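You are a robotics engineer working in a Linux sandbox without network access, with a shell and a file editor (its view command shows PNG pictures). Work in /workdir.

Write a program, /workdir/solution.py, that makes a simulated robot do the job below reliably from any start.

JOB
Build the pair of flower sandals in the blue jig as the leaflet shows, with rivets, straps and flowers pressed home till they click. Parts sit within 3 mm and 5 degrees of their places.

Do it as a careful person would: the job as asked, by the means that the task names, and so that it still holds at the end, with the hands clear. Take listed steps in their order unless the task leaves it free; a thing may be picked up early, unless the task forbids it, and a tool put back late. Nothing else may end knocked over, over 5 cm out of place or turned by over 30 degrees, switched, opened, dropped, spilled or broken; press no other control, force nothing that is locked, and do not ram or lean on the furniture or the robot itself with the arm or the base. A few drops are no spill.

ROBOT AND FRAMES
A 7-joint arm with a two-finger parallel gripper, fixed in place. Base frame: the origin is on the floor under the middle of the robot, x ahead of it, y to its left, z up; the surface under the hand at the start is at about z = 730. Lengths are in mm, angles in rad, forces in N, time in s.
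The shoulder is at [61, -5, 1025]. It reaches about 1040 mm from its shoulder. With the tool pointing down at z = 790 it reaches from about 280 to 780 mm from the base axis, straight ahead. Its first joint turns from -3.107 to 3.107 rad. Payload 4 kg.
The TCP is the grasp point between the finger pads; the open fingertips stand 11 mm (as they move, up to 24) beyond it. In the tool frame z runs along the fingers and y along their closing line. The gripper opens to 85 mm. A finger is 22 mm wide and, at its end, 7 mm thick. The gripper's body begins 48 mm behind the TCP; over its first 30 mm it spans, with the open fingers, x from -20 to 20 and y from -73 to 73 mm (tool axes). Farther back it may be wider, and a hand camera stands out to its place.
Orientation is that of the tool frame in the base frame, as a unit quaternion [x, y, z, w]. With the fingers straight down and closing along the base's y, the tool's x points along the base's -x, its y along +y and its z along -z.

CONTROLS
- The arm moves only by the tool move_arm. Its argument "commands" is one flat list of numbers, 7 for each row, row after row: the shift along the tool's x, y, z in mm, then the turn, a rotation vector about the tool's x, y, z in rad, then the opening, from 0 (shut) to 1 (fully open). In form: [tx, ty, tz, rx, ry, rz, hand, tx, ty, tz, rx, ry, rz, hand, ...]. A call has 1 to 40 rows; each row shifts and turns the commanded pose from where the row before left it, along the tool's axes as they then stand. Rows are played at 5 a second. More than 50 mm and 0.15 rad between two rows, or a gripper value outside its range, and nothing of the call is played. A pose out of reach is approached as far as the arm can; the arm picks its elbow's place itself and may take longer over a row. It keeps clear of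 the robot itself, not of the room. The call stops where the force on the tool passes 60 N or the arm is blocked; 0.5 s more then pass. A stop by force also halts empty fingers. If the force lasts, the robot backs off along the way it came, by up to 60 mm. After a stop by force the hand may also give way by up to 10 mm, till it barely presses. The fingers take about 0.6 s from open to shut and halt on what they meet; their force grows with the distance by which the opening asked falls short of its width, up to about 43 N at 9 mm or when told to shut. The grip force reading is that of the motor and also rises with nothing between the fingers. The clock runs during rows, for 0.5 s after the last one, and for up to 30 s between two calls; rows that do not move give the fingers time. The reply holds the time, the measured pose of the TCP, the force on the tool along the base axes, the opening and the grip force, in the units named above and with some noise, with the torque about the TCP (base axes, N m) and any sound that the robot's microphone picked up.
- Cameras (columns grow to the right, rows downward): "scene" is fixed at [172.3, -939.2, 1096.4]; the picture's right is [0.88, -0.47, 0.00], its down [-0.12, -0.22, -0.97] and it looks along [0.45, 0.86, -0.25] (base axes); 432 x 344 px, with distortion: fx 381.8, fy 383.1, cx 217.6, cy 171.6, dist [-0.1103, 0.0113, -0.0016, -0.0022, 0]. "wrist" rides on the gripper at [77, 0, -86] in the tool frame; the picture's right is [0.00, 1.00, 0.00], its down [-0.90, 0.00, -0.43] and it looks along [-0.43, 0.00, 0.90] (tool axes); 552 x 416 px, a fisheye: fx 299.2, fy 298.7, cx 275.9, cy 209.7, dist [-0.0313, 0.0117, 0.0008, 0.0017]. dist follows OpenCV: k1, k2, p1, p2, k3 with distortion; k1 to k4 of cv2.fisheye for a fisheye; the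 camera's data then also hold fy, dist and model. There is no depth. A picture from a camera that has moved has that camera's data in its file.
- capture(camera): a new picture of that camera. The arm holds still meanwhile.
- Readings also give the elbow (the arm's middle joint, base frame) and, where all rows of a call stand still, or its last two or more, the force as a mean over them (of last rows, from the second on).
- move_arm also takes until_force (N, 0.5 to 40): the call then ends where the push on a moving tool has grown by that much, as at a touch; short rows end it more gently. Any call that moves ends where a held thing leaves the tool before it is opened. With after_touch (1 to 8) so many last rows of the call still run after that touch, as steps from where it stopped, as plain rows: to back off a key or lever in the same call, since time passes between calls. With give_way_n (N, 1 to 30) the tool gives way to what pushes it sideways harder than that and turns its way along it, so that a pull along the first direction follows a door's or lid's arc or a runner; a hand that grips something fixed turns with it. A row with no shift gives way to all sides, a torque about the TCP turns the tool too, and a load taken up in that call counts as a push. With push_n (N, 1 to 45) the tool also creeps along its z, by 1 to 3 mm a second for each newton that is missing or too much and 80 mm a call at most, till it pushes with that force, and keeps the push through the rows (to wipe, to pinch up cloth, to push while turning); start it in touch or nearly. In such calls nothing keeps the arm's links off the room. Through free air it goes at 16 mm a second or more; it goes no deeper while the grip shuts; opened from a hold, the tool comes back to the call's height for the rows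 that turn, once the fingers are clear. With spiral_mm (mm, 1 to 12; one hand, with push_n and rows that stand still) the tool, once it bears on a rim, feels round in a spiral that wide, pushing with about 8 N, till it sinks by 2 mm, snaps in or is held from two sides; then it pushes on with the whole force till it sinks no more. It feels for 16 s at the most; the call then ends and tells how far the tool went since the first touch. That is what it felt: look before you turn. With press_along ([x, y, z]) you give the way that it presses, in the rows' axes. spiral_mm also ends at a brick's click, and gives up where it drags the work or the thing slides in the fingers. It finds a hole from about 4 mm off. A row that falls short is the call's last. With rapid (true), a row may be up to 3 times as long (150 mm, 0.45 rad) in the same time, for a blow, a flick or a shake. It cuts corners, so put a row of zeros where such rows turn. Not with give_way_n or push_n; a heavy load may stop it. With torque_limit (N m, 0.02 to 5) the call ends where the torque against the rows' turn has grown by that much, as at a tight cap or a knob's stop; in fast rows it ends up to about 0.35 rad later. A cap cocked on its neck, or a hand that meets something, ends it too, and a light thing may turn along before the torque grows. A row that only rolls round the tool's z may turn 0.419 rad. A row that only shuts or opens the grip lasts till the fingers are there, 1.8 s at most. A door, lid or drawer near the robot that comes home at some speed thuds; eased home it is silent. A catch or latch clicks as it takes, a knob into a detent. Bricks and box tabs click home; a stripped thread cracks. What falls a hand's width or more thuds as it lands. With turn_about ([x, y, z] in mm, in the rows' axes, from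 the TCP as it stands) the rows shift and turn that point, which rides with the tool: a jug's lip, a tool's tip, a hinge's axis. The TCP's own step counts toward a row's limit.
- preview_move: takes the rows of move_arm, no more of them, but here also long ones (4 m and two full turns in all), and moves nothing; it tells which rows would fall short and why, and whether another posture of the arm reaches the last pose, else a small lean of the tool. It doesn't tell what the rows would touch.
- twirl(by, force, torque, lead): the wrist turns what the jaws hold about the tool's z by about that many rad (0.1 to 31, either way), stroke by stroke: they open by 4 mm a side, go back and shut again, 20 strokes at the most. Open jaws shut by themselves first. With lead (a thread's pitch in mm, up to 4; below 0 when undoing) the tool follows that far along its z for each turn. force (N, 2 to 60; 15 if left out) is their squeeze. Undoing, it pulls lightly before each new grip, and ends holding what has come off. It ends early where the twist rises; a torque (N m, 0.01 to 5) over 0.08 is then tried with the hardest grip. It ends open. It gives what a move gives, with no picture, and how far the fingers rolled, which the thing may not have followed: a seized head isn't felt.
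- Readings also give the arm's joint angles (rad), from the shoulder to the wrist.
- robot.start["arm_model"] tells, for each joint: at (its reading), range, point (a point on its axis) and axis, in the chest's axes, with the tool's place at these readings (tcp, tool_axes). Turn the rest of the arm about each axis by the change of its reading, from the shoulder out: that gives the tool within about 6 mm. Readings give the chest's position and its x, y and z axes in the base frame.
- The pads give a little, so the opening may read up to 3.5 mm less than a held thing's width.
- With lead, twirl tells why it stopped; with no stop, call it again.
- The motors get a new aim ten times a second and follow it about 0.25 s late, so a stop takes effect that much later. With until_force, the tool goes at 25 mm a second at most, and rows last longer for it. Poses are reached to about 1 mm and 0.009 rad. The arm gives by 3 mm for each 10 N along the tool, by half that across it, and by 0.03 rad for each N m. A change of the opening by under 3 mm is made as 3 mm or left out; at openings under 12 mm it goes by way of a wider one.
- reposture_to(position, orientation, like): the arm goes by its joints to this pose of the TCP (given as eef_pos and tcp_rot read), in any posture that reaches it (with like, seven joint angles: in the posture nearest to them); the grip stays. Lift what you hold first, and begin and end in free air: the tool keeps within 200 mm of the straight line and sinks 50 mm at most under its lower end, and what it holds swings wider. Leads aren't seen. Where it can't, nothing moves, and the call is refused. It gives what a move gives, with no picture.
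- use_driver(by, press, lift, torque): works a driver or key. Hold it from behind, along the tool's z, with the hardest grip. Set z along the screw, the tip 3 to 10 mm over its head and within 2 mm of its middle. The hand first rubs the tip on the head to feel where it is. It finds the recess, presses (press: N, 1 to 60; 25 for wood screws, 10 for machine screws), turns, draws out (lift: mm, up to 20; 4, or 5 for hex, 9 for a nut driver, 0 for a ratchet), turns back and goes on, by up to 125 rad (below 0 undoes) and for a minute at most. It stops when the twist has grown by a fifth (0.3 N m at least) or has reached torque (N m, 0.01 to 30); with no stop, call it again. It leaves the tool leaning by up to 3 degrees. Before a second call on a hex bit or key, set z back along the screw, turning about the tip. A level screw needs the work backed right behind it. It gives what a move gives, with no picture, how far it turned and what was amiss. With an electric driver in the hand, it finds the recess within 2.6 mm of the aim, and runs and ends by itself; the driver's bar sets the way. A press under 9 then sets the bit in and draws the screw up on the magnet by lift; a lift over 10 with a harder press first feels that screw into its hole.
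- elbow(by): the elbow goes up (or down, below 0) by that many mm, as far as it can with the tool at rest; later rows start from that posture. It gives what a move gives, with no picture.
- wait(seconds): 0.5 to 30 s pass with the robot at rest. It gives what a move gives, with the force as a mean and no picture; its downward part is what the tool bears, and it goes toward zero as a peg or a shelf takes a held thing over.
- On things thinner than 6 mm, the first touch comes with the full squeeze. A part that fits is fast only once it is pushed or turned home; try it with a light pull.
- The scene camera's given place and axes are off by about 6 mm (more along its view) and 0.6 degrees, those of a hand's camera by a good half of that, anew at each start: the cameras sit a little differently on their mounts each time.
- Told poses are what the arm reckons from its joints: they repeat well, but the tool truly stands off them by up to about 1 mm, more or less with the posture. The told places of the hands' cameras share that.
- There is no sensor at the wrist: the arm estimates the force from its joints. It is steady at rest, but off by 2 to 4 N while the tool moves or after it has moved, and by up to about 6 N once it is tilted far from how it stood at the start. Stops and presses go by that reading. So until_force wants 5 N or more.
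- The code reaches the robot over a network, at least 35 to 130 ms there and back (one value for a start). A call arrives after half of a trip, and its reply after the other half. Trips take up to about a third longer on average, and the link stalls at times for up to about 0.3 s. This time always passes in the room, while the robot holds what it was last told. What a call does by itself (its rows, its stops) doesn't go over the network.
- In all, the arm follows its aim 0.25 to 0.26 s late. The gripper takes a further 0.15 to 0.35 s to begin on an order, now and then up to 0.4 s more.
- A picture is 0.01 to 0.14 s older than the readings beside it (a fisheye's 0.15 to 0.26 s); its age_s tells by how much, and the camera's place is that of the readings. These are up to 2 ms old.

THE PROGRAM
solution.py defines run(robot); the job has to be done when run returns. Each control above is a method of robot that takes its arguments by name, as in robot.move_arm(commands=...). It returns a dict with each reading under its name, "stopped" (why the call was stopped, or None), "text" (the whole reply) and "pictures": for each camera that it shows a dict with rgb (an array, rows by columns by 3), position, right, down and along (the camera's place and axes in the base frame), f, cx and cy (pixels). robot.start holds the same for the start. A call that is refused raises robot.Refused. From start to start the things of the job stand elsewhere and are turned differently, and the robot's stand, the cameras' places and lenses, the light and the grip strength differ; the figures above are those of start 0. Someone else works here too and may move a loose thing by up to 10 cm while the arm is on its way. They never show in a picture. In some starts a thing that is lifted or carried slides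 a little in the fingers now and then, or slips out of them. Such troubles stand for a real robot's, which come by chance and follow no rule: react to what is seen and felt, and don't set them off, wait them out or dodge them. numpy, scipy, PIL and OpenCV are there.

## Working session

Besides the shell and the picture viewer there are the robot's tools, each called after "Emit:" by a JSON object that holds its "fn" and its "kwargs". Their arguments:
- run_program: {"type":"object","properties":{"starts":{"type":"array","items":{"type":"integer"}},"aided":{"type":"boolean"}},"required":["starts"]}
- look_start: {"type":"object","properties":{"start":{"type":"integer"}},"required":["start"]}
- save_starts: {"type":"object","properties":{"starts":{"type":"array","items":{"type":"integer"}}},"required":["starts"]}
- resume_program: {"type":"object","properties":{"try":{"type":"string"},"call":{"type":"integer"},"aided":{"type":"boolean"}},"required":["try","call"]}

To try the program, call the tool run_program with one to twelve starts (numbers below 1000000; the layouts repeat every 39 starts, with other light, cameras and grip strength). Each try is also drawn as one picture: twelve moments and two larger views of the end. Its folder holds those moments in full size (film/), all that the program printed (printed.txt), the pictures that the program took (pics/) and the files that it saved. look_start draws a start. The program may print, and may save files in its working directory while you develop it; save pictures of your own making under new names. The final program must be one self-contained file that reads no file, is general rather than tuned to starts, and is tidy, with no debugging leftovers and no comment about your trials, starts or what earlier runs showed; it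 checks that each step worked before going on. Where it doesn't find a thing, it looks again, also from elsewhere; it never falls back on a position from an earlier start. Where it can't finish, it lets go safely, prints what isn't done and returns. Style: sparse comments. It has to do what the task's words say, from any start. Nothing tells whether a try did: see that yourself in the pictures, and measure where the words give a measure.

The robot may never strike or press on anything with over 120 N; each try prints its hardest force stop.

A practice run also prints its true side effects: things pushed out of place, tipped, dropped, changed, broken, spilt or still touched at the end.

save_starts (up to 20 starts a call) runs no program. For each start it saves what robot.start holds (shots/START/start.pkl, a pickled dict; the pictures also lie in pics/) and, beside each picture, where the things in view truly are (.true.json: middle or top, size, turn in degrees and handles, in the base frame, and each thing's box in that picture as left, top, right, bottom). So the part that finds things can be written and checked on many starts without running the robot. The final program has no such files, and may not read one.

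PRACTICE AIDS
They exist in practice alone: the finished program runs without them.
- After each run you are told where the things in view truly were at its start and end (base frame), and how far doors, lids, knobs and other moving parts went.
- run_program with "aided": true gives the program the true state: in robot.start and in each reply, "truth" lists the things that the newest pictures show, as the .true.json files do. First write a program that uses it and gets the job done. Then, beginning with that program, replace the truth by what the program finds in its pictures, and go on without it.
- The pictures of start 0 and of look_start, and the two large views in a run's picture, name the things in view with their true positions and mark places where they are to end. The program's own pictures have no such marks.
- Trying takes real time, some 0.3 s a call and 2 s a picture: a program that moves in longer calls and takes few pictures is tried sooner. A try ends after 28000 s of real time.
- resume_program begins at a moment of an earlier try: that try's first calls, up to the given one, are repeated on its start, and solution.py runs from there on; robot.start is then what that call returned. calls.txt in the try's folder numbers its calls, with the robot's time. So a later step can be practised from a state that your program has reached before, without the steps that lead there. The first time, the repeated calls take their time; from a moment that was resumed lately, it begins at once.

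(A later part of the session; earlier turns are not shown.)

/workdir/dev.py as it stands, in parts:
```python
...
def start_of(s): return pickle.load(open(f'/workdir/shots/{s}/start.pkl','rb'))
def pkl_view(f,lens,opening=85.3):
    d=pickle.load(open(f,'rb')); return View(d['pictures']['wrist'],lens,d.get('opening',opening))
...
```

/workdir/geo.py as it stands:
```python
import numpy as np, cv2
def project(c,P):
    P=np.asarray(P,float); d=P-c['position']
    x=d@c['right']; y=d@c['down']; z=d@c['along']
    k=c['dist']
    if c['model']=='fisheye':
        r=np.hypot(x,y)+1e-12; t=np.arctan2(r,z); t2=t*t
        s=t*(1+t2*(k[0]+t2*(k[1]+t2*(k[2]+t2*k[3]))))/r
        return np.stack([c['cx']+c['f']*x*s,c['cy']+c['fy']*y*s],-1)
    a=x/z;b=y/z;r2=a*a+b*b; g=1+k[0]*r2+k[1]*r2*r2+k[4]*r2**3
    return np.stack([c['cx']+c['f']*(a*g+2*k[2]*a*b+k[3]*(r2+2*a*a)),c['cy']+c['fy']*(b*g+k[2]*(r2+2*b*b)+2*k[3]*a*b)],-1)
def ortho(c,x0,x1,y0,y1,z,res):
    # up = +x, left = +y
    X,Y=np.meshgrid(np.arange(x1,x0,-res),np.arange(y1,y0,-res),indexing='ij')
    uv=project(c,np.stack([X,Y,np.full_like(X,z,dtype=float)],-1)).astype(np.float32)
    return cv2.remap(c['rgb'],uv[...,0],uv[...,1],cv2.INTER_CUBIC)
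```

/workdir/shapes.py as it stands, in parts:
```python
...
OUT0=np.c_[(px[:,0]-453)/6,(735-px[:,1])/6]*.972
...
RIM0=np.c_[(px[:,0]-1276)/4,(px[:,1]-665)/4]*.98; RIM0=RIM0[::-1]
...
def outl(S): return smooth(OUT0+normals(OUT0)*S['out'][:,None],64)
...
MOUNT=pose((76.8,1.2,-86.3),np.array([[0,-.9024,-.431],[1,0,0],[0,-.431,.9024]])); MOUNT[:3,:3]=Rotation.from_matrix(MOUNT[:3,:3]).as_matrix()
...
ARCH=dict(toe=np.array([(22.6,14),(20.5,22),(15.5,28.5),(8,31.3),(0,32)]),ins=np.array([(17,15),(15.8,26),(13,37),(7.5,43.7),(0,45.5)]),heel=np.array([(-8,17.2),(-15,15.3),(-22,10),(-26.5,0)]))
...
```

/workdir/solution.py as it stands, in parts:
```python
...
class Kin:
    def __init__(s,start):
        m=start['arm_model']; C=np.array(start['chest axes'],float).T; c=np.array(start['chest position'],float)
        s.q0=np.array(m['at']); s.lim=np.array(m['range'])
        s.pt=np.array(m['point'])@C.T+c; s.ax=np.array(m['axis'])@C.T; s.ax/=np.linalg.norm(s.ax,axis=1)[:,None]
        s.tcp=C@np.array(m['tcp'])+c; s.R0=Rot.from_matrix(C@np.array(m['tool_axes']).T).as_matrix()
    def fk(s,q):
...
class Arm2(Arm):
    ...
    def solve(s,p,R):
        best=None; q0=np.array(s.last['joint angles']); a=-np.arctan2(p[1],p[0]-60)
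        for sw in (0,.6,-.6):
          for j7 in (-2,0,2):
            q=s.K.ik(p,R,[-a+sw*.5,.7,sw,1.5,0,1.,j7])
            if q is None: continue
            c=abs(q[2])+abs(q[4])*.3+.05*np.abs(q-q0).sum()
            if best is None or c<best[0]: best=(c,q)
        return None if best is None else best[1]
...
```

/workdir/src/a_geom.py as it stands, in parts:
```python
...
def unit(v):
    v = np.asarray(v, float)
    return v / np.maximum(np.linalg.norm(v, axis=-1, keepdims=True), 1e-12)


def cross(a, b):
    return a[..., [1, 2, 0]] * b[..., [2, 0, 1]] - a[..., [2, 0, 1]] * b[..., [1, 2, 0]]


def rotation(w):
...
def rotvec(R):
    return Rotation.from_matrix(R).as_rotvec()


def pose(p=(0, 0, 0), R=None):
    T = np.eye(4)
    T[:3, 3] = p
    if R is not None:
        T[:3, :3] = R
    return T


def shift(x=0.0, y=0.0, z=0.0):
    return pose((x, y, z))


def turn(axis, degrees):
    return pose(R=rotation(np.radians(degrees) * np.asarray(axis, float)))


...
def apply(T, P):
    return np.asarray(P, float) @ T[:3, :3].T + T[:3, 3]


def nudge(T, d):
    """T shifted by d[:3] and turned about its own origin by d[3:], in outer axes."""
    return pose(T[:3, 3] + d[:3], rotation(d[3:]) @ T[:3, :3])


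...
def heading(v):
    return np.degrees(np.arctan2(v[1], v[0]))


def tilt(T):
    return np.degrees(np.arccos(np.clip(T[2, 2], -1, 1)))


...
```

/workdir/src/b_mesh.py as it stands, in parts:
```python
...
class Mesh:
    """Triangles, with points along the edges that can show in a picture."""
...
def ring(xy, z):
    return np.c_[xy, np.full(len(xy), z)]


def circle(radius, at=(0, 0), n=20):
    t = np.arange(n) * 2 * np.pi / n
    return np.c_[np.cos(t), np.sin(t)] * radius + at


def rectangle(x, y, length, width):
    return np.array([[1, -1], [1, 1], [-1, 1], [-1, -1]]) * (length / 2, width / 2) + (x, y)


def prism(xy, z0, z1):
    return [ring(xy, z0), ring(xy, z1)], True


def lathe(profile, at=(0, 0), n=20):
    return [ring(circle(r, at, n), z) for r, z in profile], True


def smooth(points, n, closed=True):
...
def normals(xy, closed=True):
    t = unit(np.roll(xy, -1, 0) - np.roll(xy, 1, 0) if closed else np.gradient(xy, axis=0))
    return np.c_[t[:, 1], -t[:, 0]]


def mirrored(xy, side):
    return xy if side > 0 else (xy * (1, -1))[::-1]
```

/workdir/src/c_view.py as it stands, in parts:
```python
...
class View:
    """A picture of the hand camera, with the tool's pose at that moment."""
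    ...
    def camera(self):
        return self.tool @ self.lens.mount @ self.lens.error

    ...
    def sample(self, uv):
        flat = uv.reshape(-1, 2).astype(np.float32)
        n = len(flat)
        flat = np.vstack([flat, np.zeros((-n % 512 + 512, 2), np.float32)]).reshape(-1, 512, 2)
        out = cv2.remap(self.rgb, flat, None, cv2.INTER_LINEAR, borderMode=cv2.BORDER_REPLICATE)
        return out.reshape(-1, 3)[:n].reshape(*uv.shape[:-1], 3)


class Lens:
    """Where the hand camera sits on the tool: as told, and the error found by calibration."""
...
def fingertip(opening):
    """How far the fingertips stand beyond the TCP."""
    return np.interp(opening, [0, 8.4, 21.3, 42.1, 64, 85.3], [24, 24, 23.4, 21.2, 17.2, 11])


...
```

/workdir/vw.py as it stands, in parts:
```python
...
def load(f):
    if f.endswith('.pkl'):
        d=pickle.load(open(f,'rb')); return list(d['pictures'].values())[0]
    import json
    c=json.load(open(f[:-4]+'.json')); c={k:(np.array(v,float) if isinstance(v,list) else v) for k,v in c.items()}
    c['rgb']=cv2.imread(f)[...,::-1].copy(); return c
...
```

View /workdir/v/a.png

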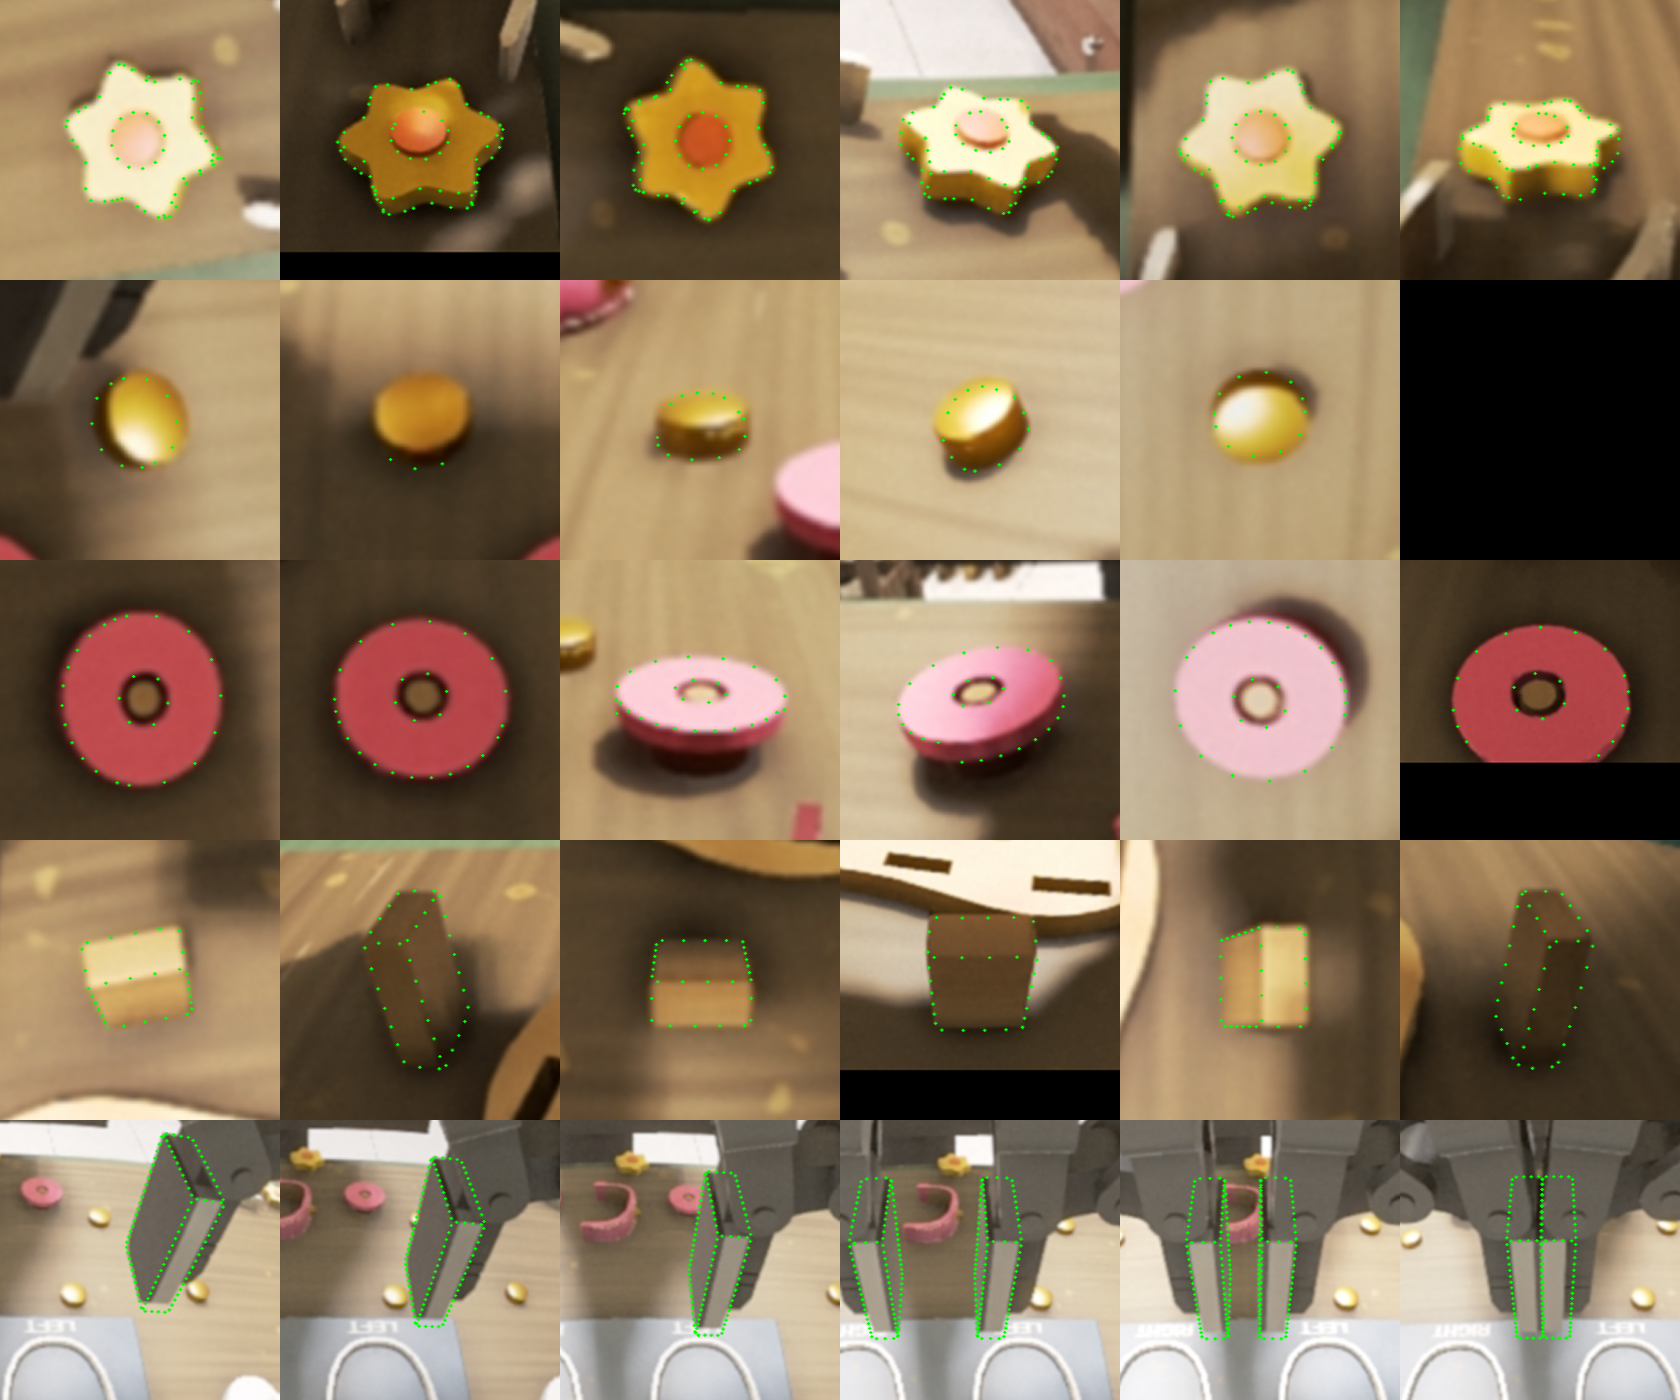

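```bash
cd /workdir; cat > t5.py <<'E'
from shapes import *
S,err,Ts=pickle.load(open('fit1.pkl','rb'))
o=outl(S); print(o.min(0),o.max(0))
print(np.round(smooth(OUT0+normals(OUT0)*S['out'][:,None],26),1).tolist())
c=smooth(RIM0+normals(RIM0)*S['rim'][:,None],200)+(S['rx'],S['py']); print(c.min(0),c.max(0))
from scipy.optimize import least_squares
h=smooth(o,300); t=np.radians(np.arange(0,360,5)); D=np.c_[np.cos(t),np.sin(t)]
def f(x): return (c@D.T).max(0)-(apply(shift(x[0],x[1])@turn(EZ,x[2]),ring(h,0))[:,:2]@D.T).max(0)-x[3]
r=least_squares(f,[-3,47,0,1]); print(r.x,r.fun.round(1))
print(np.round(smooth(RIM0+normals(RIM0)*S['rim'][:,None],20)+(S['rx'],S['py']),1).tolist())
S2,_=pickle.load(open('fit2.pkl','rb'))
for k in ARCH:
    c=ARCH[k]; print(k,np.round(c+normals(np.vstack([c,c[-2:-1]*((-1,1) if k!='heel' else (1,-1))]),False)[:-1]*S2[k+'o'][:,None],1).tolist())
L=Lens(start_of(1)); L.mount=MOUNT; L.error=err; R='runs/005_start1/'
ims=[]
for i in (2,4):
    d=pickle.load(open(R+f'scene{i+ (i==2)}.pkl','rb')) if os.path.exists(R+f'scene{i+(i==2)}.pkl') else None
    if d: ims.append(cv2.resize(d['pictures']['scene']['rgb'][60:260,170:370,::-1],None,fx=3,fy=3,interpolation=cv2.INTER_CUBIC))
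v=pkl_view('runs/003_start1/top.pkl',L)
import geo
X,Y=np.meshgrid(np.arange(760,260,-.833),np.arange(560,-440,-.833),indexing='ij')
im=np.clip(v.sample(v.project(np.stack([X,Y,0*X+739],-1))),0,255).astype(np.uint8)[...,::-1].copy()
for x in range(300,760,50):
    for y in range(-400,560,50): cv2.circle(im,(int((560-y)/.833),int((760-x)/.833)),2,(255,0,0),-1)
a=np.hstack(ims); cv2.imwrite('v/a.png',np.vstack([a,im[:,:1200]]))
E
python3 t5.py
```

```text
[-62.94 -30.59] [69.76 30.15]
[[-62.9, 0.8], [-59.9, -11.1], [-50.4, -19.0], [-38.6, -22.6], [-26.3, -23.3], [-14.0, -21.2], [-1.8, -21.2], [9.8, -25.8], [21.4, -29.7], [33.8, -30.6], [46.0, -29.0], [57.9, -25.5], [67.2, -17.6], [69.8, -5.4], [66.0, 6.2], [57.3, 15.1], [47.3, 22.3], [36.3, 27.8], [24.2, 30.2], [11.9, 28.7], [-0.2, 26.1], [-12.4, 24.6], [-24.8, 24.5], [-37.1, 23.1], [-48.9, 19.6], [-59.0, 12.4]]
[-68.47  14.05] [68.88 79.21]
[-3.21 46.81  0.01  2.35] [-0.  -0.1 -0.1 -0.1 -0.1 -0.   0.   0.   0.1  0.1 -0.  -0.1 -0.1  0.   0.1  0.2  0.1 -0.  -0.2 -0.1 -0.2 -0.2 -0.1 -0.   0.   0.1  0.1  0.1  0.1  0.1  0.   0.  -0.
 -0.  -0.  -0.1 -0.  -0.  -0.  -0.   0.   0.1  0.1  0.1  0.1  0.1  0.1  0.  -0.  -0.1 -0.1 -0.1 -0.1 -0.  -0.2 -0.1  0.1  0.1 -0.  -0.  -0.  -0.  -0.   0.   0.1  0.1
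  0.1  0.1  0.1  0.1  0.1  0. ]
[[-65.6, 35.1], [-52.5, 24.8], [-36.2, 21.0], [-19.7, 19.1], [-3.0, 17.2], [13.6, 14.9], [30.2, 14.1], [46.8, 16.1], [62.0, 23.2], [68.8, 38.0], [64.9, 54.1], [52.9, 65.8], [38.7, 74.7], [22.8, 79.2], [6.1, 78.0], [-10.5, 75.8], [-27.1, 74.1], [-43.6, 71.5], [-59.1, 65.2], [-68.1, 51.6]]
toe [[22.5, 14.0], [20.3, 21.9], [15.2, 28.1], [7.9, 31.0], [0.0, 31.7]]
ins [[17.1, 15.0], [16.0, 26.0], [12.8, 36.9], [7.3, 43.3], [0.0, 44.6]]
heel [[-7.9, 17.0], [-14.9, 15.2], [-21.9, 10.0], [-25.7, 0.0]]
```

View /workdir/v/a.png

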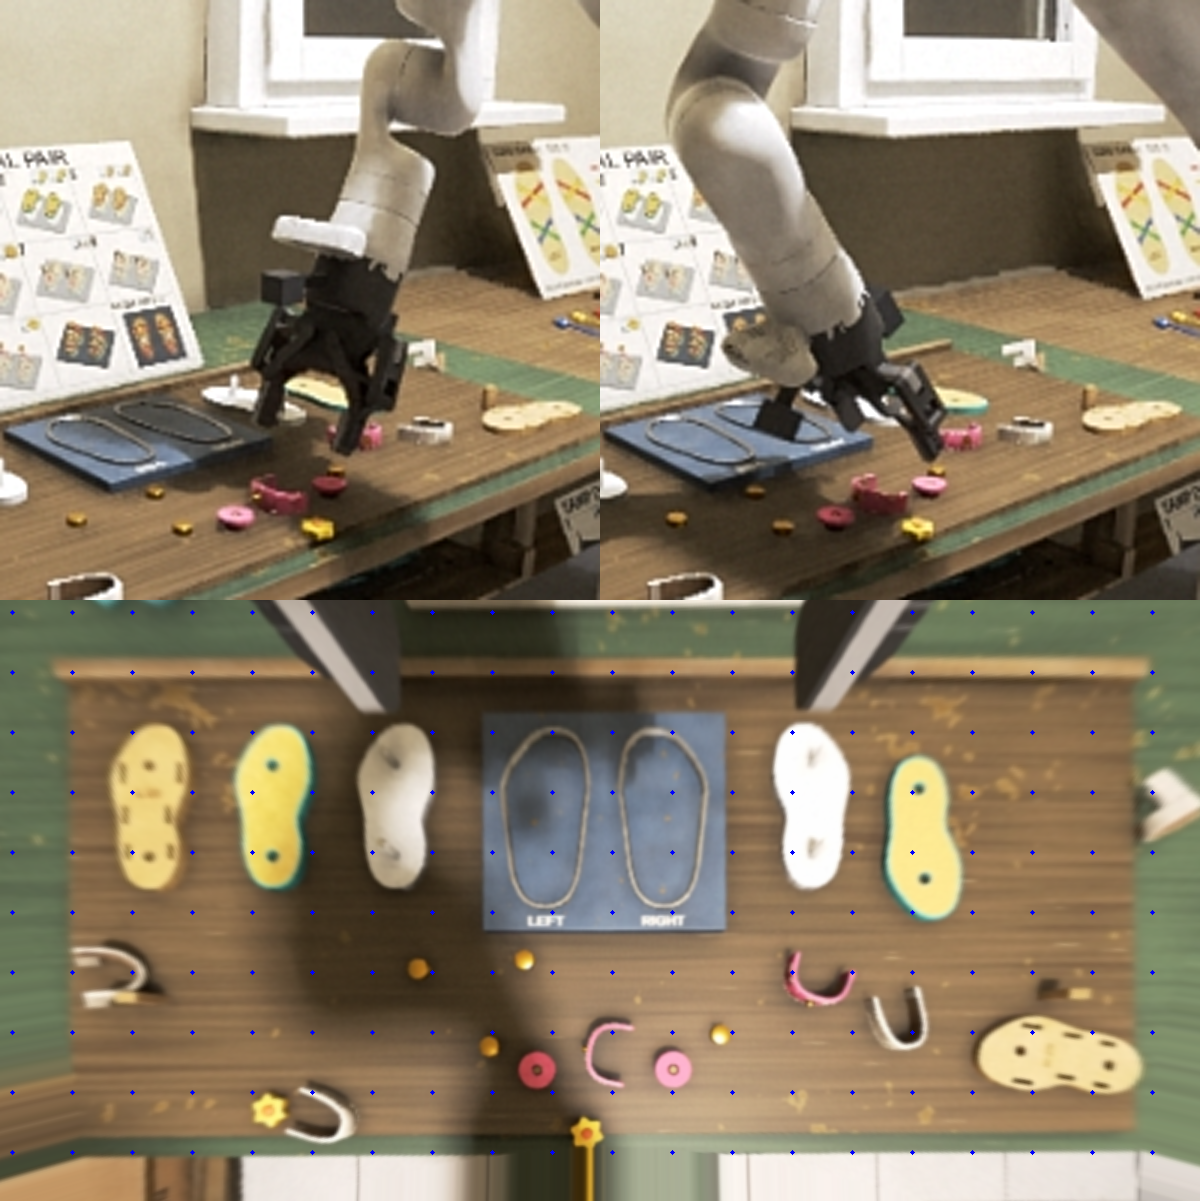

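```bash
cd /workdir
cat > src/e_parts.py <<'E'
# ---------------------------------------------------------------- the kit
# Part frames: x toward the toe, y to the left, z up, origin underneath. Side is +1 left, -1 right.

SOLE = np.array([
    (-62.9, 0.8), (-59.9, -11.1), (-50.4, -19.0), (-38.6, -22.6), (-26.3, -23.3), (-14.0, -21.2), (-1.8, -21.2),
    (9.8, -25.8), (21.4, -29.7), (33.8, -30.6), (46.0, -29.0), (57.9, -25.5), (67.2, -17.6), (69.8, -5.4),
    (66.0, 6.2), (57.3, 15.1), (47.3, 22.3), (36.3, 27.8), (24.2, 30.2), (11.9, 28.7), (-0.2, 26.1),
    (-12.4, 24.6), (-24.8, 24.5), (-37.1, 23.1), (-48.9, 19.6), (-59.0, 12.4)])
RIM = np.array([
    (-65.6, 35.1), (-52.5, 24.8), (-36.2, 21.0), (-19.7, 19.1), (-3.0, 17.2), (13.6, 14.9), (30.2, 14.1),
    (46.8, 16.1), (62.0, 23.2), (68.8, 38.0), (64.9, 54.1), (52.9, 65.8), (38.7, 74.7), (22.8, 79.2),
    (6.1, 78.0), (-10.5, 75.8), (-27.1, 74.1), (-43.6, 71.5), (-59.1, 65.2), (-68.1, 51.6)])
POCKET = (-3.2, 46.8)
POST = 36.8
LAYER = 8.0
# x, y, half the distance between the two slots, their length
SLOTS = {'heel strap': (-32.9, 0.0, 17.2, 12.9), 'instep strap': (-3.0, 2.0, 17.2, 14.8),
         'toe strap': (30.9, -1.6, 22.9, 16.8)}
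# The fixed things, from the middle of the jig's top.
BOARD_Z, BENCH_Z = -14.0, -23.0
BOARD = (-256, 120, 442)
BLOCK = (-141.5, 370)
PEG = (-200.2, 55)


def sole_mesh(kind, side):
    solids, marks = [prism(mirrored(smooth(SOLE, 64), side), 0, LAYER)], []
    for x, top in ((-POST, 32), (POST, 28)):
        if kind == 'outsole':
            solids.append(lathe([(4, LAYER), (4, top - 1.5), (3, top)], (x, 0), 12))
        else:
            marks.append(ring(circle(4.45, (x, 0), 12), LAYER))
    if kind == 'footbed':
        marks += [ring(rectangle(x, side * y + s * half, length, 4), LAYER)
                  for x, y, half, length in SLOTS.values() for s in (1, -1)]
    return Mesh(solids, 2.5, marks)


def jig_mesh():
    solids = [prism(rectangle(0, 0, 173.7, 193.1), BOARD_Z, 0)]
    for side in (1, -1):
        inner = mirrored(smooth(RIM, 56), side)
        outer = inner + 2.7 * normals(inner)
        solids.append(([ring(outer, 0), ring(outer, 4.3), ring(inner, 4.3), ring(inner, 0)], False))
    return Mesh(solids, 3.0)


def band(path, low, high, order):
    n = 1.68 * normals(path, False)
    corners = [np.c_[path + s * n, edge] for s, edge in ((-1, low), (-1, high), (1, high), (1, low))]
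    return np.stack(corners, 1)[..., order], True


def tabs(half, width, height):
    return [([ring(rectangle(0, s * half, width - 1.4, 2.4), 0), ring(rectangle(0, s * half, width, 3.36), 1.5),
              ring(rectangle(0, s * half, width, 3.36), height)], True) for s in (1, -1)]


def arch_mesh(profile, tab, widths, extra=()):
    profile = np.array(profile)
    path = smooth(np.vstack([profile, profile[-2::-1] * (-1, 1)]), 23, False)
    width = np.interp(path[:, 1], (8, path[:, 1].max()), widths)
    return Mesh([band(path, -width / 2, width / 2, [2, 0, 1]), *tabs(profile[0, 0], tab, 8), *extra])


def heel_mesh():
    profile = np.array([(6, 17.25), (-1, 17.25), (-7.9, 17.0), (-14.9, 15.2), (-21.9, 10.0), (-25.7, 0)])
    path = smooth(np.vstack([profile, profile[-2::-1] * (1, -1)]), 21, False)
    return Mesh([band(path, np.full(21, 26.0), np.full(21, 39.5), [0, 1, 2]), *tabs(17.25, 11.6, 26)])


def flower_mesh():
    star = circle(1, n=24) * np.tile([13.8, 11.7, 9.9, 11.7], 6)[:, None]
    return Mesh([prism(star, 3.5, 9.3), lathe([(4.7, 9.3), (4.2, 10.8), (2, 12)], n=12)], 1.5)


JIG = jig_mesh()
MESHES = {(kind, side): sole_mesh(kind, side) for kind in ('outsole', 'midsole', 'footbed') for side in (1, -1)}
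MESHES.update({(kind, 0): mesh for kind, mesh in {
    'cushion': Mesh([prism(circle(14.5, n=28), 0, 4)], 2.5, [ring(circle(4.6, n=12), 4)]),
    'rivet': Mesh([lathe([(7.8, 0), (7.8, 6.2), (5, 7.4), (2, 8)])]),
    'heel strap': heel_mesh(),
    'instep strap': arch_mesh([(17.25, 8), (17.1, 15), (16, 26), (12.8, 36.9), (7.3, 43.3), (0, 44.6)], 14.1, (13.5, 16.3)),
    'toe strap': arch_mesh([(22.9, 8), (22.5, 14), (20.3, 21.9), (15.2, 28.1), (7.9, 31), (0, 31.7)], 15.8, (15, 19),
                           [lathe([(2, 33.4), (2, 37.5)], n=8)]),
    'flower': flower_mesh()}.items()})


E
cat > src/f_arm.py <<'E'
# ---------------------------------------------------------------- the arm

class Kinematics:
    def __init__(self, start):
        model = start['arm_model']
        chest = pose(start['chest position'], np.array(start['chest axes'], float).T)
        self.at, self.limits = np.array(model['at']), np.array(model['range'])
        self.points = apply(chest, model['point'])
        self.axes = unit(np.array(model['axis']) @ chest[:3, :3].T)
        self.tool = chest @ pose(model['tcp'], Rotation.from_matrix(np.array(model['tool_axes']).T).as_matrix())
        self.upright, points, _ = self.forward(np.zeros(7))
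        self.shoulder = np.r_[points[0, :2], points[1, 2]]
        self.upper, self.fore = points[3, 2] - points[1, 2], points[5, 2] - points[3, 2]
        self.hand = self.upright[2, 3] - points[5, 2]

    def forward(self, q):
        R, t, points, axes = np.eye(3), np.zeros(3), [], []
        for point, axis, angle in zip(self.points, self.axes, q - self.at):
            points.append(R @ point + t)
            axes.append(R @ axis)
            R = R @ rotation(axis * angle)
            t = points[-1] - R @ point
        return pose(t, R) @ self.tool, np.array(points), np.array(axes)

    def follow(self, T, q, margin=0.08):
        """The joints near q that reach T, or None."""
        for _ in range(25):
            now, points, axes = self.forward(q)
            error = gap(now, T) / [300, 300, 300, 1, 1, 1]
            if np.linalg.norm(error) < 5e-4:
                return q
            J = np.vstack([cross(axes, now[:3, 3] - points).T / 300, axes.T])
            step = J.T @ np.linalg.solve(J @ J.T + 2e-4 * np.eye(6), error)
            q = np.clip(q + step * min(1, 0.4 / np.abs(step).max()), self.limits[:, 0] + margin, self.limits[:, 1] - margin)
        return None

    def wrist(self, T):
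        return T[:3, 3] - self.hand * T[:3, 2]

    def solve(self, T):
        """An easy posture with the elbow up that reaches T, and its awkwardness; or None."""
        w = self.wrist(T) - self.shoulder
        reach = np.linalg.norm(w)
        cosine = (reach ** 2 - self.upper ** 2 - self.fore ** 2) / (2 * self.upper * self.fore)
        if not -0.775 < cosine < 0.975:
            return None
        q4, best = np.arccos(cosine), None
        for q3 in (0, 0.35, -0.35, 0.7, -0.7, 1.1, -1.1):
            v = rotation(-q3 * EZ) @ (self.upper * EZ + self.fore * rotation(q4 * EY) @ EZ)
            q2 = np.arccos(np.clip(w[2] / np.hypot(v[0], v[2]), -1, 1)) - np.arctan2(v[0], v[2])
            q1 = np.radians(heading(w) - heading(rotation(q2 * EY) @ v))
            rest = (rotation(q1 * EZ) @ rotation(q2 * EY) @ rotation(-q3 * EZ) @ rotation(q4 * EY)).T
            rest = rest @ T[:3, :3] @ self.upright[:3, :3].T
            bend = np.arccos(np.clip(rest[2, 2], -1, 1))
            for s in (1, -1):
                q = np.array([q1, q2, q3, q4, -np.arctan2(s * rest[1, 2], s * rest[0, 2]), s * bend,
                              -np.arctan2(s * rest[2, 1], -s * rest[2, 0])])
                if abs(q[4]) > 1.9 or abs(q[5]) > 1.92 or abs(q[6]) > 2.85:
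                    continue
                cost = (abs(q3) + 4 * max(0, 0.4 - bend) + 2 * max(0, abs(q[6]) - 2.5) + 0.5 * max(0, abs(q[4]) - 1.2)
                        + 3 * max(0, 0.5 - q4) + 3 * max(0, q4 - 2.3))
                if best is None or cost < best[1]:
                    best = q, cost
        q = None if best is None else self.follow(T, best[0])
        return None if q is None else (q, best[1])


class Arm:
    OPEN = 85.3

    def __init__(self, robot):
        self.robot = robot
        self.kin = Kinematics(robot.start)
        self.lens = Lens(robot.start)
        self.reading = robot.start
        self.aim = self.tool
        self.asked = self.opening
        self.clicks = 0

    @property
    def tool(self):
        return pose(self.reading['eef_pos'], Rotation.from_quat(self.reading['tcp_rot']).as_matrix())

    @property
    def joints(self):
        return np.array(self.reading['joint angles'], float)

    @property
    def opening(self):
        return float(self.reading['gripper_width'])

    @property
    def force(self):
        return np.array(self.reading['force'], float)

    def _play(self, poses, **options):
        rows, before = [], self.aim
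        for T in poses:
            step = inv(before) @ T
            rows += [*step[:3, 3], *rotvec(step[:3, :3]), float(np.clip(self.asked / self.OPEN, 0, 1))]
            before = T
        self.reading = self.robot.move_arm(commands=[float(x) for x in rows], **options)
        text = self.reading['text']
        self.clicks += 'click' in text
        whole = not self.reading['stopped'] and 'out of reach' not in text
        self.aim = before if whole and 'push_n' not in options else self.tool
        return whole

    def run(self, targets, step=40.0, **options):
        """Straight lines through the targets. False if the arm stopped on the way."""
        poses, before = [], self.aim
        for T in targets:
            d = gap(before, T)
            n = int(np.ceil(max(np.linalg.norm(d[:3]) / step, np.linalg.norm(d[3:]) / 0.125, 1e-6)))
            poses += [nudge(before, d * (k + 1) / n) for k in range(n)]
            before = T
        return all(self._play(poses[k:k + 40], **options) for k in range(0, len(poses), 40))

    def rest(self, rows=2, **options):
        return self._play([self.aim] * rows, **options)

    def grip(self, opening):
        self.asked = opening
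        self.rest(1)
        return self.opening

    def settle(self, T, within=0.35, tries=6):
        """Comes to T as closely as the joints' steps allow."""
        self.run([T], 15)
        for k in range(tries):
            d = gap(self.tool, T)
            if np.hypot(d[0], d[1]) < within + 0.03 * k and abs(d[2]) < 0.6:
                break
            self.aim = nudge(self.aim, np.r_[-0.6 * d[:3], 0, 0, 0])
            self.run([T])

    def reposture(self, q):
        T = self.aim
        try:
            self.reading = self.robot.reposture_to(
                position=T[:3, 3].tolist(), orientation=Rotation.from_matrix(T[:3, :3]).as_quat().tolist(), like=q.tolist())
        except self.robot.Refused:
            return False
        self.aim = self.tool
        return not self.reading['stopped']

    def look(self):
        self.rest(1)
        return View(self.robot.capture(camera='wrist')['pictures']['wrist'], self.lens, self.opening)


def hand_pose(p, yaw, pitch=0.0):
    """The tool pointing down at p with its camera toward yaw; pitch raises the camera."""
    return shift(*p) @ turn(EZ, yaw) @ turn(EY, -pitch) @ turn(EX, 180)


E
cat > build.py <<'E'
import sys,glob
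s=''.join(open(f).read() for f in sorted(glob.glob('/workdir/src/*.py')))
for f in sys.argv[1:]: s+='\n'+open(f).read()
open('/workdir/solution.py','w').write(s.rstrip()+'\n')
E
cat > x0.py <<'E'
import pickle
MOUNT=pose((76.8,1.2,-86.3),Rotation.from_matrix(np.array([[0,-.9024,-.431],[1,0,0],[0,-.431,.9024]])).as_matrix())
np.set_printoptions(precision=2,suppress=True,linewidth=170)
def setup(robot):
    a=Arm(robot); a.lens.mount=MOUNT; a.lens.error=pose((-3.5,-3.35,4.86),rotation(np.radians([-.09,-.1,-.01]))); return a
def rep(a,tag):
    r=a.reading; extra=[l for l in r['text'].split('\n') if l.split(':')[0] not in ('time','eef_pos','tcp_rot','force','moment','gripper_width','gripper_force','joint angles','elbow','chest position','chest axes') and not l.startswith('joints allow')]
    print(tag,r['eef_pos'],'aim',a.aim[:3,3],'F',r['force'],'w',r['gripper_width'],r['gripper_force'],extra)
def jump(a,T,z=850):
    U=a.tool.copy(); U[2,3]=max(z,U[2,3]); a.run([U])
    V=T.copy(); V[2,3]=max(z,V[2,3]); q=a.kin.solve(V)[0]; q0=a.joints
    n=int(np.abs(q-q0).max()/.1)+1; W=[]
    for k in range(1,n):
        X=a.kin.forward(q0+(q-q0)*k/n)[0]; X[2,3]=U[2,3]+(V[2,3]-U[2,3])*k/n; W.append(X)
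    ok=a.run(W+[V])
    if np.abs(a.joints-q).max()>.25 or not ok: print('posture',ok,a.joints-q); a.aim=V; a.reposture(q)
    a.run([T])
NV=[0]
def look(a):
    a.rest(1); d=a.robot.capture(camera='wrist'); d['opening']=a.opening; NV[0]+=1
    pickle.dump(d,open(f'v{NV[0]}.pkl','wb')); return View(d['pictures']['wrist'],a.lens,a.opening)
def show(tag,T,s=0): print('   ',tag,T[:3,3],'yaw %.2f tilt %.2f score %.2f'%(heading(T[:3,0]),tilt(T),s))
E
cat > x1.py <<'E'
def run(robot):
    a=setup(robot)
    for w in (0,20,50,85):
        a.grip(w); jump(a,hand_pose((520,-60,739+32),0),780)
        a.run([hand_pose((520,-60,739+4),0)],2,until_force=6); rep(a,f'touch {w}')
        a.rest(3); rep(a,'  rest')
        a.run([shift(z=10)@a.aim]); rep(a,'  up10')
    a.grip(0); a.run([hand_pose((520,-60,739+26),0)]); a.rest(10,push_n=10); rep(a,'push10'); a.rest(10,push_n=30); rep(a,'push30'); a.rest(3); rep(a,'rest');a.run([shift(z=20)@a.aim]); rep(a,'  up20')
    J=shift(570.5,55.4,753.2)
    for kind,T,side,zt,lay in (('outsole',shift(582.1,225.5,739.3),1,2.5,0),('midsole',shift(582,325.6,739.3),1,1.5,1),('footbed',shift(582,425.6,739.3),1,1.5,2)):
        m=MESHES[kind,side]; G=hand_pose((-12,1.5,zt+fingertip(48)),0)
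        a.grip(70); jump(a,shift(z=35)@T@G,830); v=look(a); T,s=fit(m,T,[v],[2,2,.1,1e-3,1e-3,.03]); show(kind,T,s)
        a.run([shift(z=8)@T@G]); a.settle(T@G); a.grip(0); rep(a,'grip'); H=inv(a.tool)@T
        a.run([shift(z=60)@a.aim],15); rep(a,'lift')
        goal=J@shift(POCKET[0],side*POCKET[1],0) if lay==0 else base@shift(z=8*lay)
        jump(a,shift(z=36)@goal@inv(H),835); v=look(a)
        H2,s=fit(m,H,[v],[1,1,1,.02,.05,.05],riding=True); show('in hand',inv(H)@H2,s); H=H2
        top={0:6,1:25,2:17}[lay]
        a.settle(shift(z=top)@goal@inv(H)); rep(a,'hover'); print((goal@inv(H))[:3,3])
        a.run([shift(z=-top-2)@a.aim],2,until_force=8); rep(a,'down'); look(a)
        a.grip(58); a.run([shift(z=45)@a.aim],15); a.grip(85); v=look(a)
        T,s=fit(m,goal,[v],[2,2,.3,1e-3,1e-3,.03]); show('placed',T,s)
        if lay==0: base=T
E
python3 build.py x0.py x1.py; python3 -c "
from dev import *
K=Kinematics(start_of(1)); print(K.shoulder,K.upper,K.fore,K.hand)
for a in ((0,0),(180,0),(90,30),(0,45),(0,-30),(180,45),(180,-40)):
    t=time.time();print(a,K.solve(hand_pose((560,100,770),*a)),time.time()-t)
for k,m in MESHES.items():
    A,B,C=(m.V[m.tris[:,k]] for k in range(3)); print(k,round(np.sum(cross(A,B)*C)/6),len(m.P),len(m.tris))
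"
```

```text
[  60.1    0.2 1024.9] 420.76927160762034 314.4010072311819 309.50002425594425
(0, 0) (array([ 0.19,  0.8 , -0.  ,  1.62,  0.  ,  0.72, -0.19]), 0.0) 0.0021615028381347656
(180, 0) (array([-0.02,  0.84, -0.35,  1.61,  0.38,  0.76,  2.64]), np.float64(0.6196665849348783)) 0.0014634132385253906
(90, 30) (array([-0.11,  0.87, -0.  ,  1.66, -0.74,  0.83,  2.26]), 0.0) 0.0013320446014404297
(0, 45) (array([ 0.34,  0.85,  0.  ,  2.35, -0.32, -0.84, -0.03]), np.float64(0.14556527362823912)) 0.0017788410186767578
(0, -30) (array([ 0.15,  1.17,  0.  ,  0.91, -0.07,  1.58, -0.13]), 0.0) 0.0015091896057128906
(180, 45) None 0.0010037422180175781
(180, -40) (array([ 0.82,  0.91,  0.71,  2.31,  0.36, -0.64,  2.26]), 0.7) 0.0016009807586669922
('outsole', 1) 51027 730 400
('outsole', -1) 51027 730 400
('midsole', 1) 48948 466 256
('midsole', -1) 48948 466 256
('footbed', 1) 48948 562 256
('footbed', -1) 48948 562 256
('cushion', 0) 2620 124 112
('rivet', 0) 1344 220 160
('heel strap', 0) 5691 626 216
('instep strap', 0) 5337 672 232
('toe strap', 0) 5380 792 264
('flower', 0) 2623 300 168
```

Emit:
{"fn": "run_program", "kwargs": {"starts": [1]}}

```text
start 1: the program ran to its end; ended at 143 s after 125 calls; force stops 0; side effects: none; picture: runs/006_start1/film.png
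truly, at the start (base frame, mm): left outsole middle [585.0, 225.0, 755.0], turned -90.0 degrees; left midsole middle [585.0, 325.0, 743.0], turned -90.0 degrees; left footbed middle [585.0, 425.0, 743.0], turned -90.0 degrees; heel cushion middle [370.0, 110.0, 749.0], turned -90.0 degrees; right outsole middle [585.0, -115.0, 755.0], turned -90.0 degrees; right midsole middle [559.0, -205.0, 743.0], turned 93.0 degrees; right footbed middle [378.0, -319.0, 743.0], turned -10.0 degrees; heel cushion middle [370.0, 0.0, 749.0], turned -90.0 degrees; sole rivet middle [460.0, 121.0, 743.0], turned -176.0 degrees; sole rivet middle [389.0, 150.0, 743.0], turned 78.0 degrees; toe strap middle [384.0, 55.0, 748.0], turned 170.0 degrees; flower button middle [338.0, 328.0, 745.0], turned 97.0 degrees; instep strap middle [332.0, 283.0, 747.0], turned -19.0 degrees; heel strap middle [446.0, 454.0, 747.0], turned 14.0 degrees; sole rivet middle [453.0, 208.0, 743.0], turned -158.0 degrees; sole rivet middle [398.0, -40.0, 743.0], turned -33.0 degrees
truly, at the end (base frame, mm): left outsole middle [572.0, 106.0, 769.0], turned -91.0 degrees; left midsole middle [572.0, 106.0, 765.0], turned -91.0 degrees; left footbed middle [571.0, 105.0, 773.0], turned -91.0 degrees; heel cushion middle [370.0, 110.0, 749.0], turned -90.0 degrees; right outsole middle [586.0, -115.0, 755.0], turned -90.0 degrees; right midsole middle [559.0, -205.0, 743.0], turned 93.0 degrees; right footbed middle [378.0, -318.0, 743.0], turned -9.0 degrees; heel cushion middle [370.0, 0.0, 749.0], turned -90.0 degrees; sole rivet middle [460.0, 121.0, 743.0], turned -176.0 degrees; sole rivet middle [389.0, 150.0, 743.0], turned 78.0 degrees; toe strap middle [384.0, 55.0, 748.0], turned 169.0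 degrees; flower button middle [338.0, 328.0, 745.0], turned 98.0 degrees; instep strap middle [332.0, 283.0, 747.0], turned -19.0 degrees; heel strap middle [446.0, 454.0, 747.0], turned 14.0 degrees; sole rivet middle [453.0, 208.0, 743.0], turned -158.0 degrees; toe strap middle [439.0, -116.0, 748.0], turned -109.0 degrees
[519.9, -59.9, 778.0] aim [519.8 -59.5 778.3] F [-0.1, -1.1, -0.5] w 84.8 0.1 []
push10 [520.3, -60.7, 763.1] aim [520.3 -60.7 763.1] F [-3.3, -0.9, 10.7] w 0.0 32.4 ['mean force: [-2.89, -0.97, 9.66]']
push30 [520.3, -60.7, 763.1] aim [520.3 -60.7 763.1] F [-8.4, -0.5, 28.9] w 0.0 29.6 ['mean force: [-8.29, -0.4, 28.2]']
rest [520.3, -60.7, 763.1] aim [520.3 -60.7 763.1] F [-8.4, -0.3, 29.0] w 0.0 30.0 ['mean force: [-8.45, -0.38, 28.89]']
  up20 [520.4, -61.2, 768.8] aim [520.3 -60.7 783.1] F [0.5, -0.7, -0.3] w 0.0 32.2 []
    outsole [582.13 225.71 739.39] yaw 0.12 tilt 0.01 score 0.86
grip [570.6, 227.4, 763.4] aim [570.13 227.18 762.01] F [-3.0, -0.7, 4.6] w 31.6 37.6 ['mean force: [-1.47, -1.11, 1.44]']
lift [570.7, 227.1, 822.0] aim [570.13 227.18 822.01] F [-0.5, 0.8, -0.4] w 31.6 37.4 []
    in hand [ 1.26 -0.76 -0.83] yaw -1.05 tilt 1.53 score 0.22
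hover [555.3, 104.7, 784.1] aim [555.13 104.57 784.36] F [0.5, -0.3, -0.3] w 31.6 37.2 []
[555.13 104.57 778.36]
down [555.6, 104.7, 778.9] aim [555.13 104.57 776.36] F [-2.3, 1.0, 4.0] w 31.6 37.4 []
    placed [568.04 106.41 753.69] yaw -1.10 tilt 0.01 score 0.75
    midsole [582.25 325.67 739.32] yaw 0.11 tilt 0.00 score 0.80
grip [570.0, 326.7, 762.5] aim [570.24 327.15 760.94] F [-0.7, -0.5, 2.7] w 41.6 35.8 ['mean force: [-0.66, -0.47, 1.19]']
lift [569.9, 327.4, 821.0] aim [570.24 327.15 820.94] F [-0.5, -0.6, -1.0] w 41.6 36.1 []
    in hand [-0.92  0.66 -0.35] yaw -0.15 tilt 0.28 score 0.31
hover [556.3, 106.7, 809.8] aim [556.62 107.02 810.16] F [0.3, -0.4, -1.7] w 41.6 35.7 []
[556.62 107.02 785.16]
down [557.2, 106.8, 800.4] aim [557.2 106.8 800.4] F [-0.5, -1.3, 0.5] w 48.3 39.6 ["stopped in row 9: the force on the tool changed by as much as was asked; the commanded pose now lies on the row's line, as far along as the tool got"]
    placed [566.45 106.06 761.77] yaw 0.05 tilt 0.02 score 0.30
    footbed [581.85 425.59 739.34] yaw 0.14 tilt 0.01 score 0.92
grip [569.4, 427.0, 761.2] aim [569.84 427.07 760.96] F [-0.4, -1.1, 0.2] w 48.3 39.6 ['mean force: [-0.37, -1.14, 0.31]']
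lift [569.5, 426.2, 820.7] aim [569.84 427.07 820.96] F [-0.5, -1.2, -1.1] w 48.3 40.3 []
    in hand [ 0.89 -0.46  0.24] yaw -2.59 tilt 0.50 score 0.69
hover [554.8, 108.0, 807.7] aim [554.67 108.15 808.3 ] F [-0.4, 0.0, -0.7] w 48.3 40.0 []
[554.67 108.15 791.3 ]
down [554.5, 107.8, 791.0] aim [554.67 108.15 789.3 ] F [-1.2, -0.4, 4.0] w 48.3 40.0 []
    placed [567.78 106.15 769.62] yaw -1.16 tilt 0.01 score 0.75
```

```bash
cd /workdir; head -24 runs/006_start1/printed.txt
```

```text
posture True [-0.27  0.05 -0.42 -0.01  0.46  0.06 -0.41]
touch 0 [519.5, -59.8, 763.3] aim [519.5 -59.8 763.3] F [0.1, -0.3, -0.3] w 0.0 29.3 ["stopped in row 6: the force on the tool changed by as much as was asked; the commanded pose now lies on the row's line, as far along as the tool got"]
  rest [519.6, -59.9, 763.3] aim [519.5 -59.8 763.3] F [0.5, -0.3, -0.6] w 0.0 29.4 ['mean force: [0.35, -0.31, -0.57]']
  up10 [520.5, -59.7, 772.8] aim [519.5 -59.8 773.3] F [-0.4, -0.6, -1.3] w 0.0 29.2 []
touch 20 [520.5, -60.4, 771.6] aim [520.5 -60.4 771.6] F [-0.6, -0.6, 0.9] w 20.0 0.1 ["stopped in row 3: the force on the tool changed by as much as was asked; the commanded pose now lies on the row's line, as far along as the tool got"]
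  rest [520.5, -60.2, 771.6] aim [520.5 -60.4 771.6] F [-0.5, -0.2, 0.4] w 20.0 0.0 ['mean force: [-0.54, -0.38, 0.53]']
  up10 [520.4, -60.3, 781.2] aim [520.5 -60.4 781.6] F [0.0, 0.0, -0.6] w 20.0 0.1 []
touch 50 [520.1, -59.5, 773.8] aim [520.1 -59.5 773.8] F [0.0, -0.2, 1.2] w 50.0 0.4 ["stopped in row 3: the force on the tool changed by as much as was asked; the commanded pose now lies on the row's line, as far along as the tool got"]
  rest [520.2, -59.3, 774.1] aim [520.1 -59.5 773.8] F [0.6, 0.4, 0.8] w 50.0 0.4 ['mean force: [0.59, 0.33, 0.74]']
  up10 [520.7, -59.9, 783.9] aim [520.1 -59.5 783.8] F [-0.5, -0.5, -0.6] w 50.0 0.1 []
touch 85 [519.8, -59.5, 768.3] aim [519.8 -59.5 768.3] F [-0.6, -0.2, 0.0] w 85.3 0.4 ["stopped in row 5: the force on the tool changed by as much as was asked; the commanded pose now lies on the row's line, as far along as the tool got"]
  rest [519.9, -60.7, 768.5] aim [519.8 -59.5 768.3] F [-0.8, 0.4, -1.0] w 84.8 0.0 ['mean force: [-0.7, 0.29, -0.84]']
  up10 [519.9, -59.9, 778.0] aim [519.8 -59.5 778.3] F [-0.1, -1.1, -0.5] w 84.8 0.1 []
push10 [520.3, -60.7, 763.1] aim [520.3 -60.7 763.1] F [-3.3, -0.9, 10.7] w 0.0 32.4 ['mean force: [-2.89, -0.97, 9.66]']
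push30 [520.3, -60.7, 763.1] aim [520.3 -60.7 763.1] F [-8.4, -0.5, 28.9] w 0.0 29.6 ['mean force: [-8.29, -0.4, 28.2]']
rest [520.3, -60.7, 763.1] aim [520.3 -60.7 763.1] F [-8.4, -0.3, 29.0] w 0.0 30.0 ['mean force: [-8.45, -0.38, 28.89]']
  up20 [520.4, -61.2, 768.8] aim [520.3 -60.7 783.1] F [0.5, -0.7, -0.3] w 0.0 32.2 []
    outsole [582.13 225.71 739.39] yaw 0.12 tilt 0.01 score 0.86
grip [570.6, 227.4, 763.4] aim [570.13 227.18 762.01] F [-3.0, -0.7, 4.6] w 31.6 37.6 ['mean force: [-1.47, -1.11, 1.44]']
lift [570.7, 227.1, 822.0] aim [570.13 227.18 822.01] F [-0.5, 0.8, -0.4] w 31.6 37.4 []
    in hand [ 1.26 -0.76 -0.83] yaw -1.05 tilt 1.53 score 0.22
hover [555.3, 104.7, 784.1] aim [555.13 104.57 784.36] F [0.5, -0.3, -0.3] w 31.6 37.2 []
[555.13 104.57 778.36]
down [555.6, 104.7, 778.9] aim [555.13 104.57 776.36] F [-2.3, 1.0, 4.0] w 31.6 37.4 []
```

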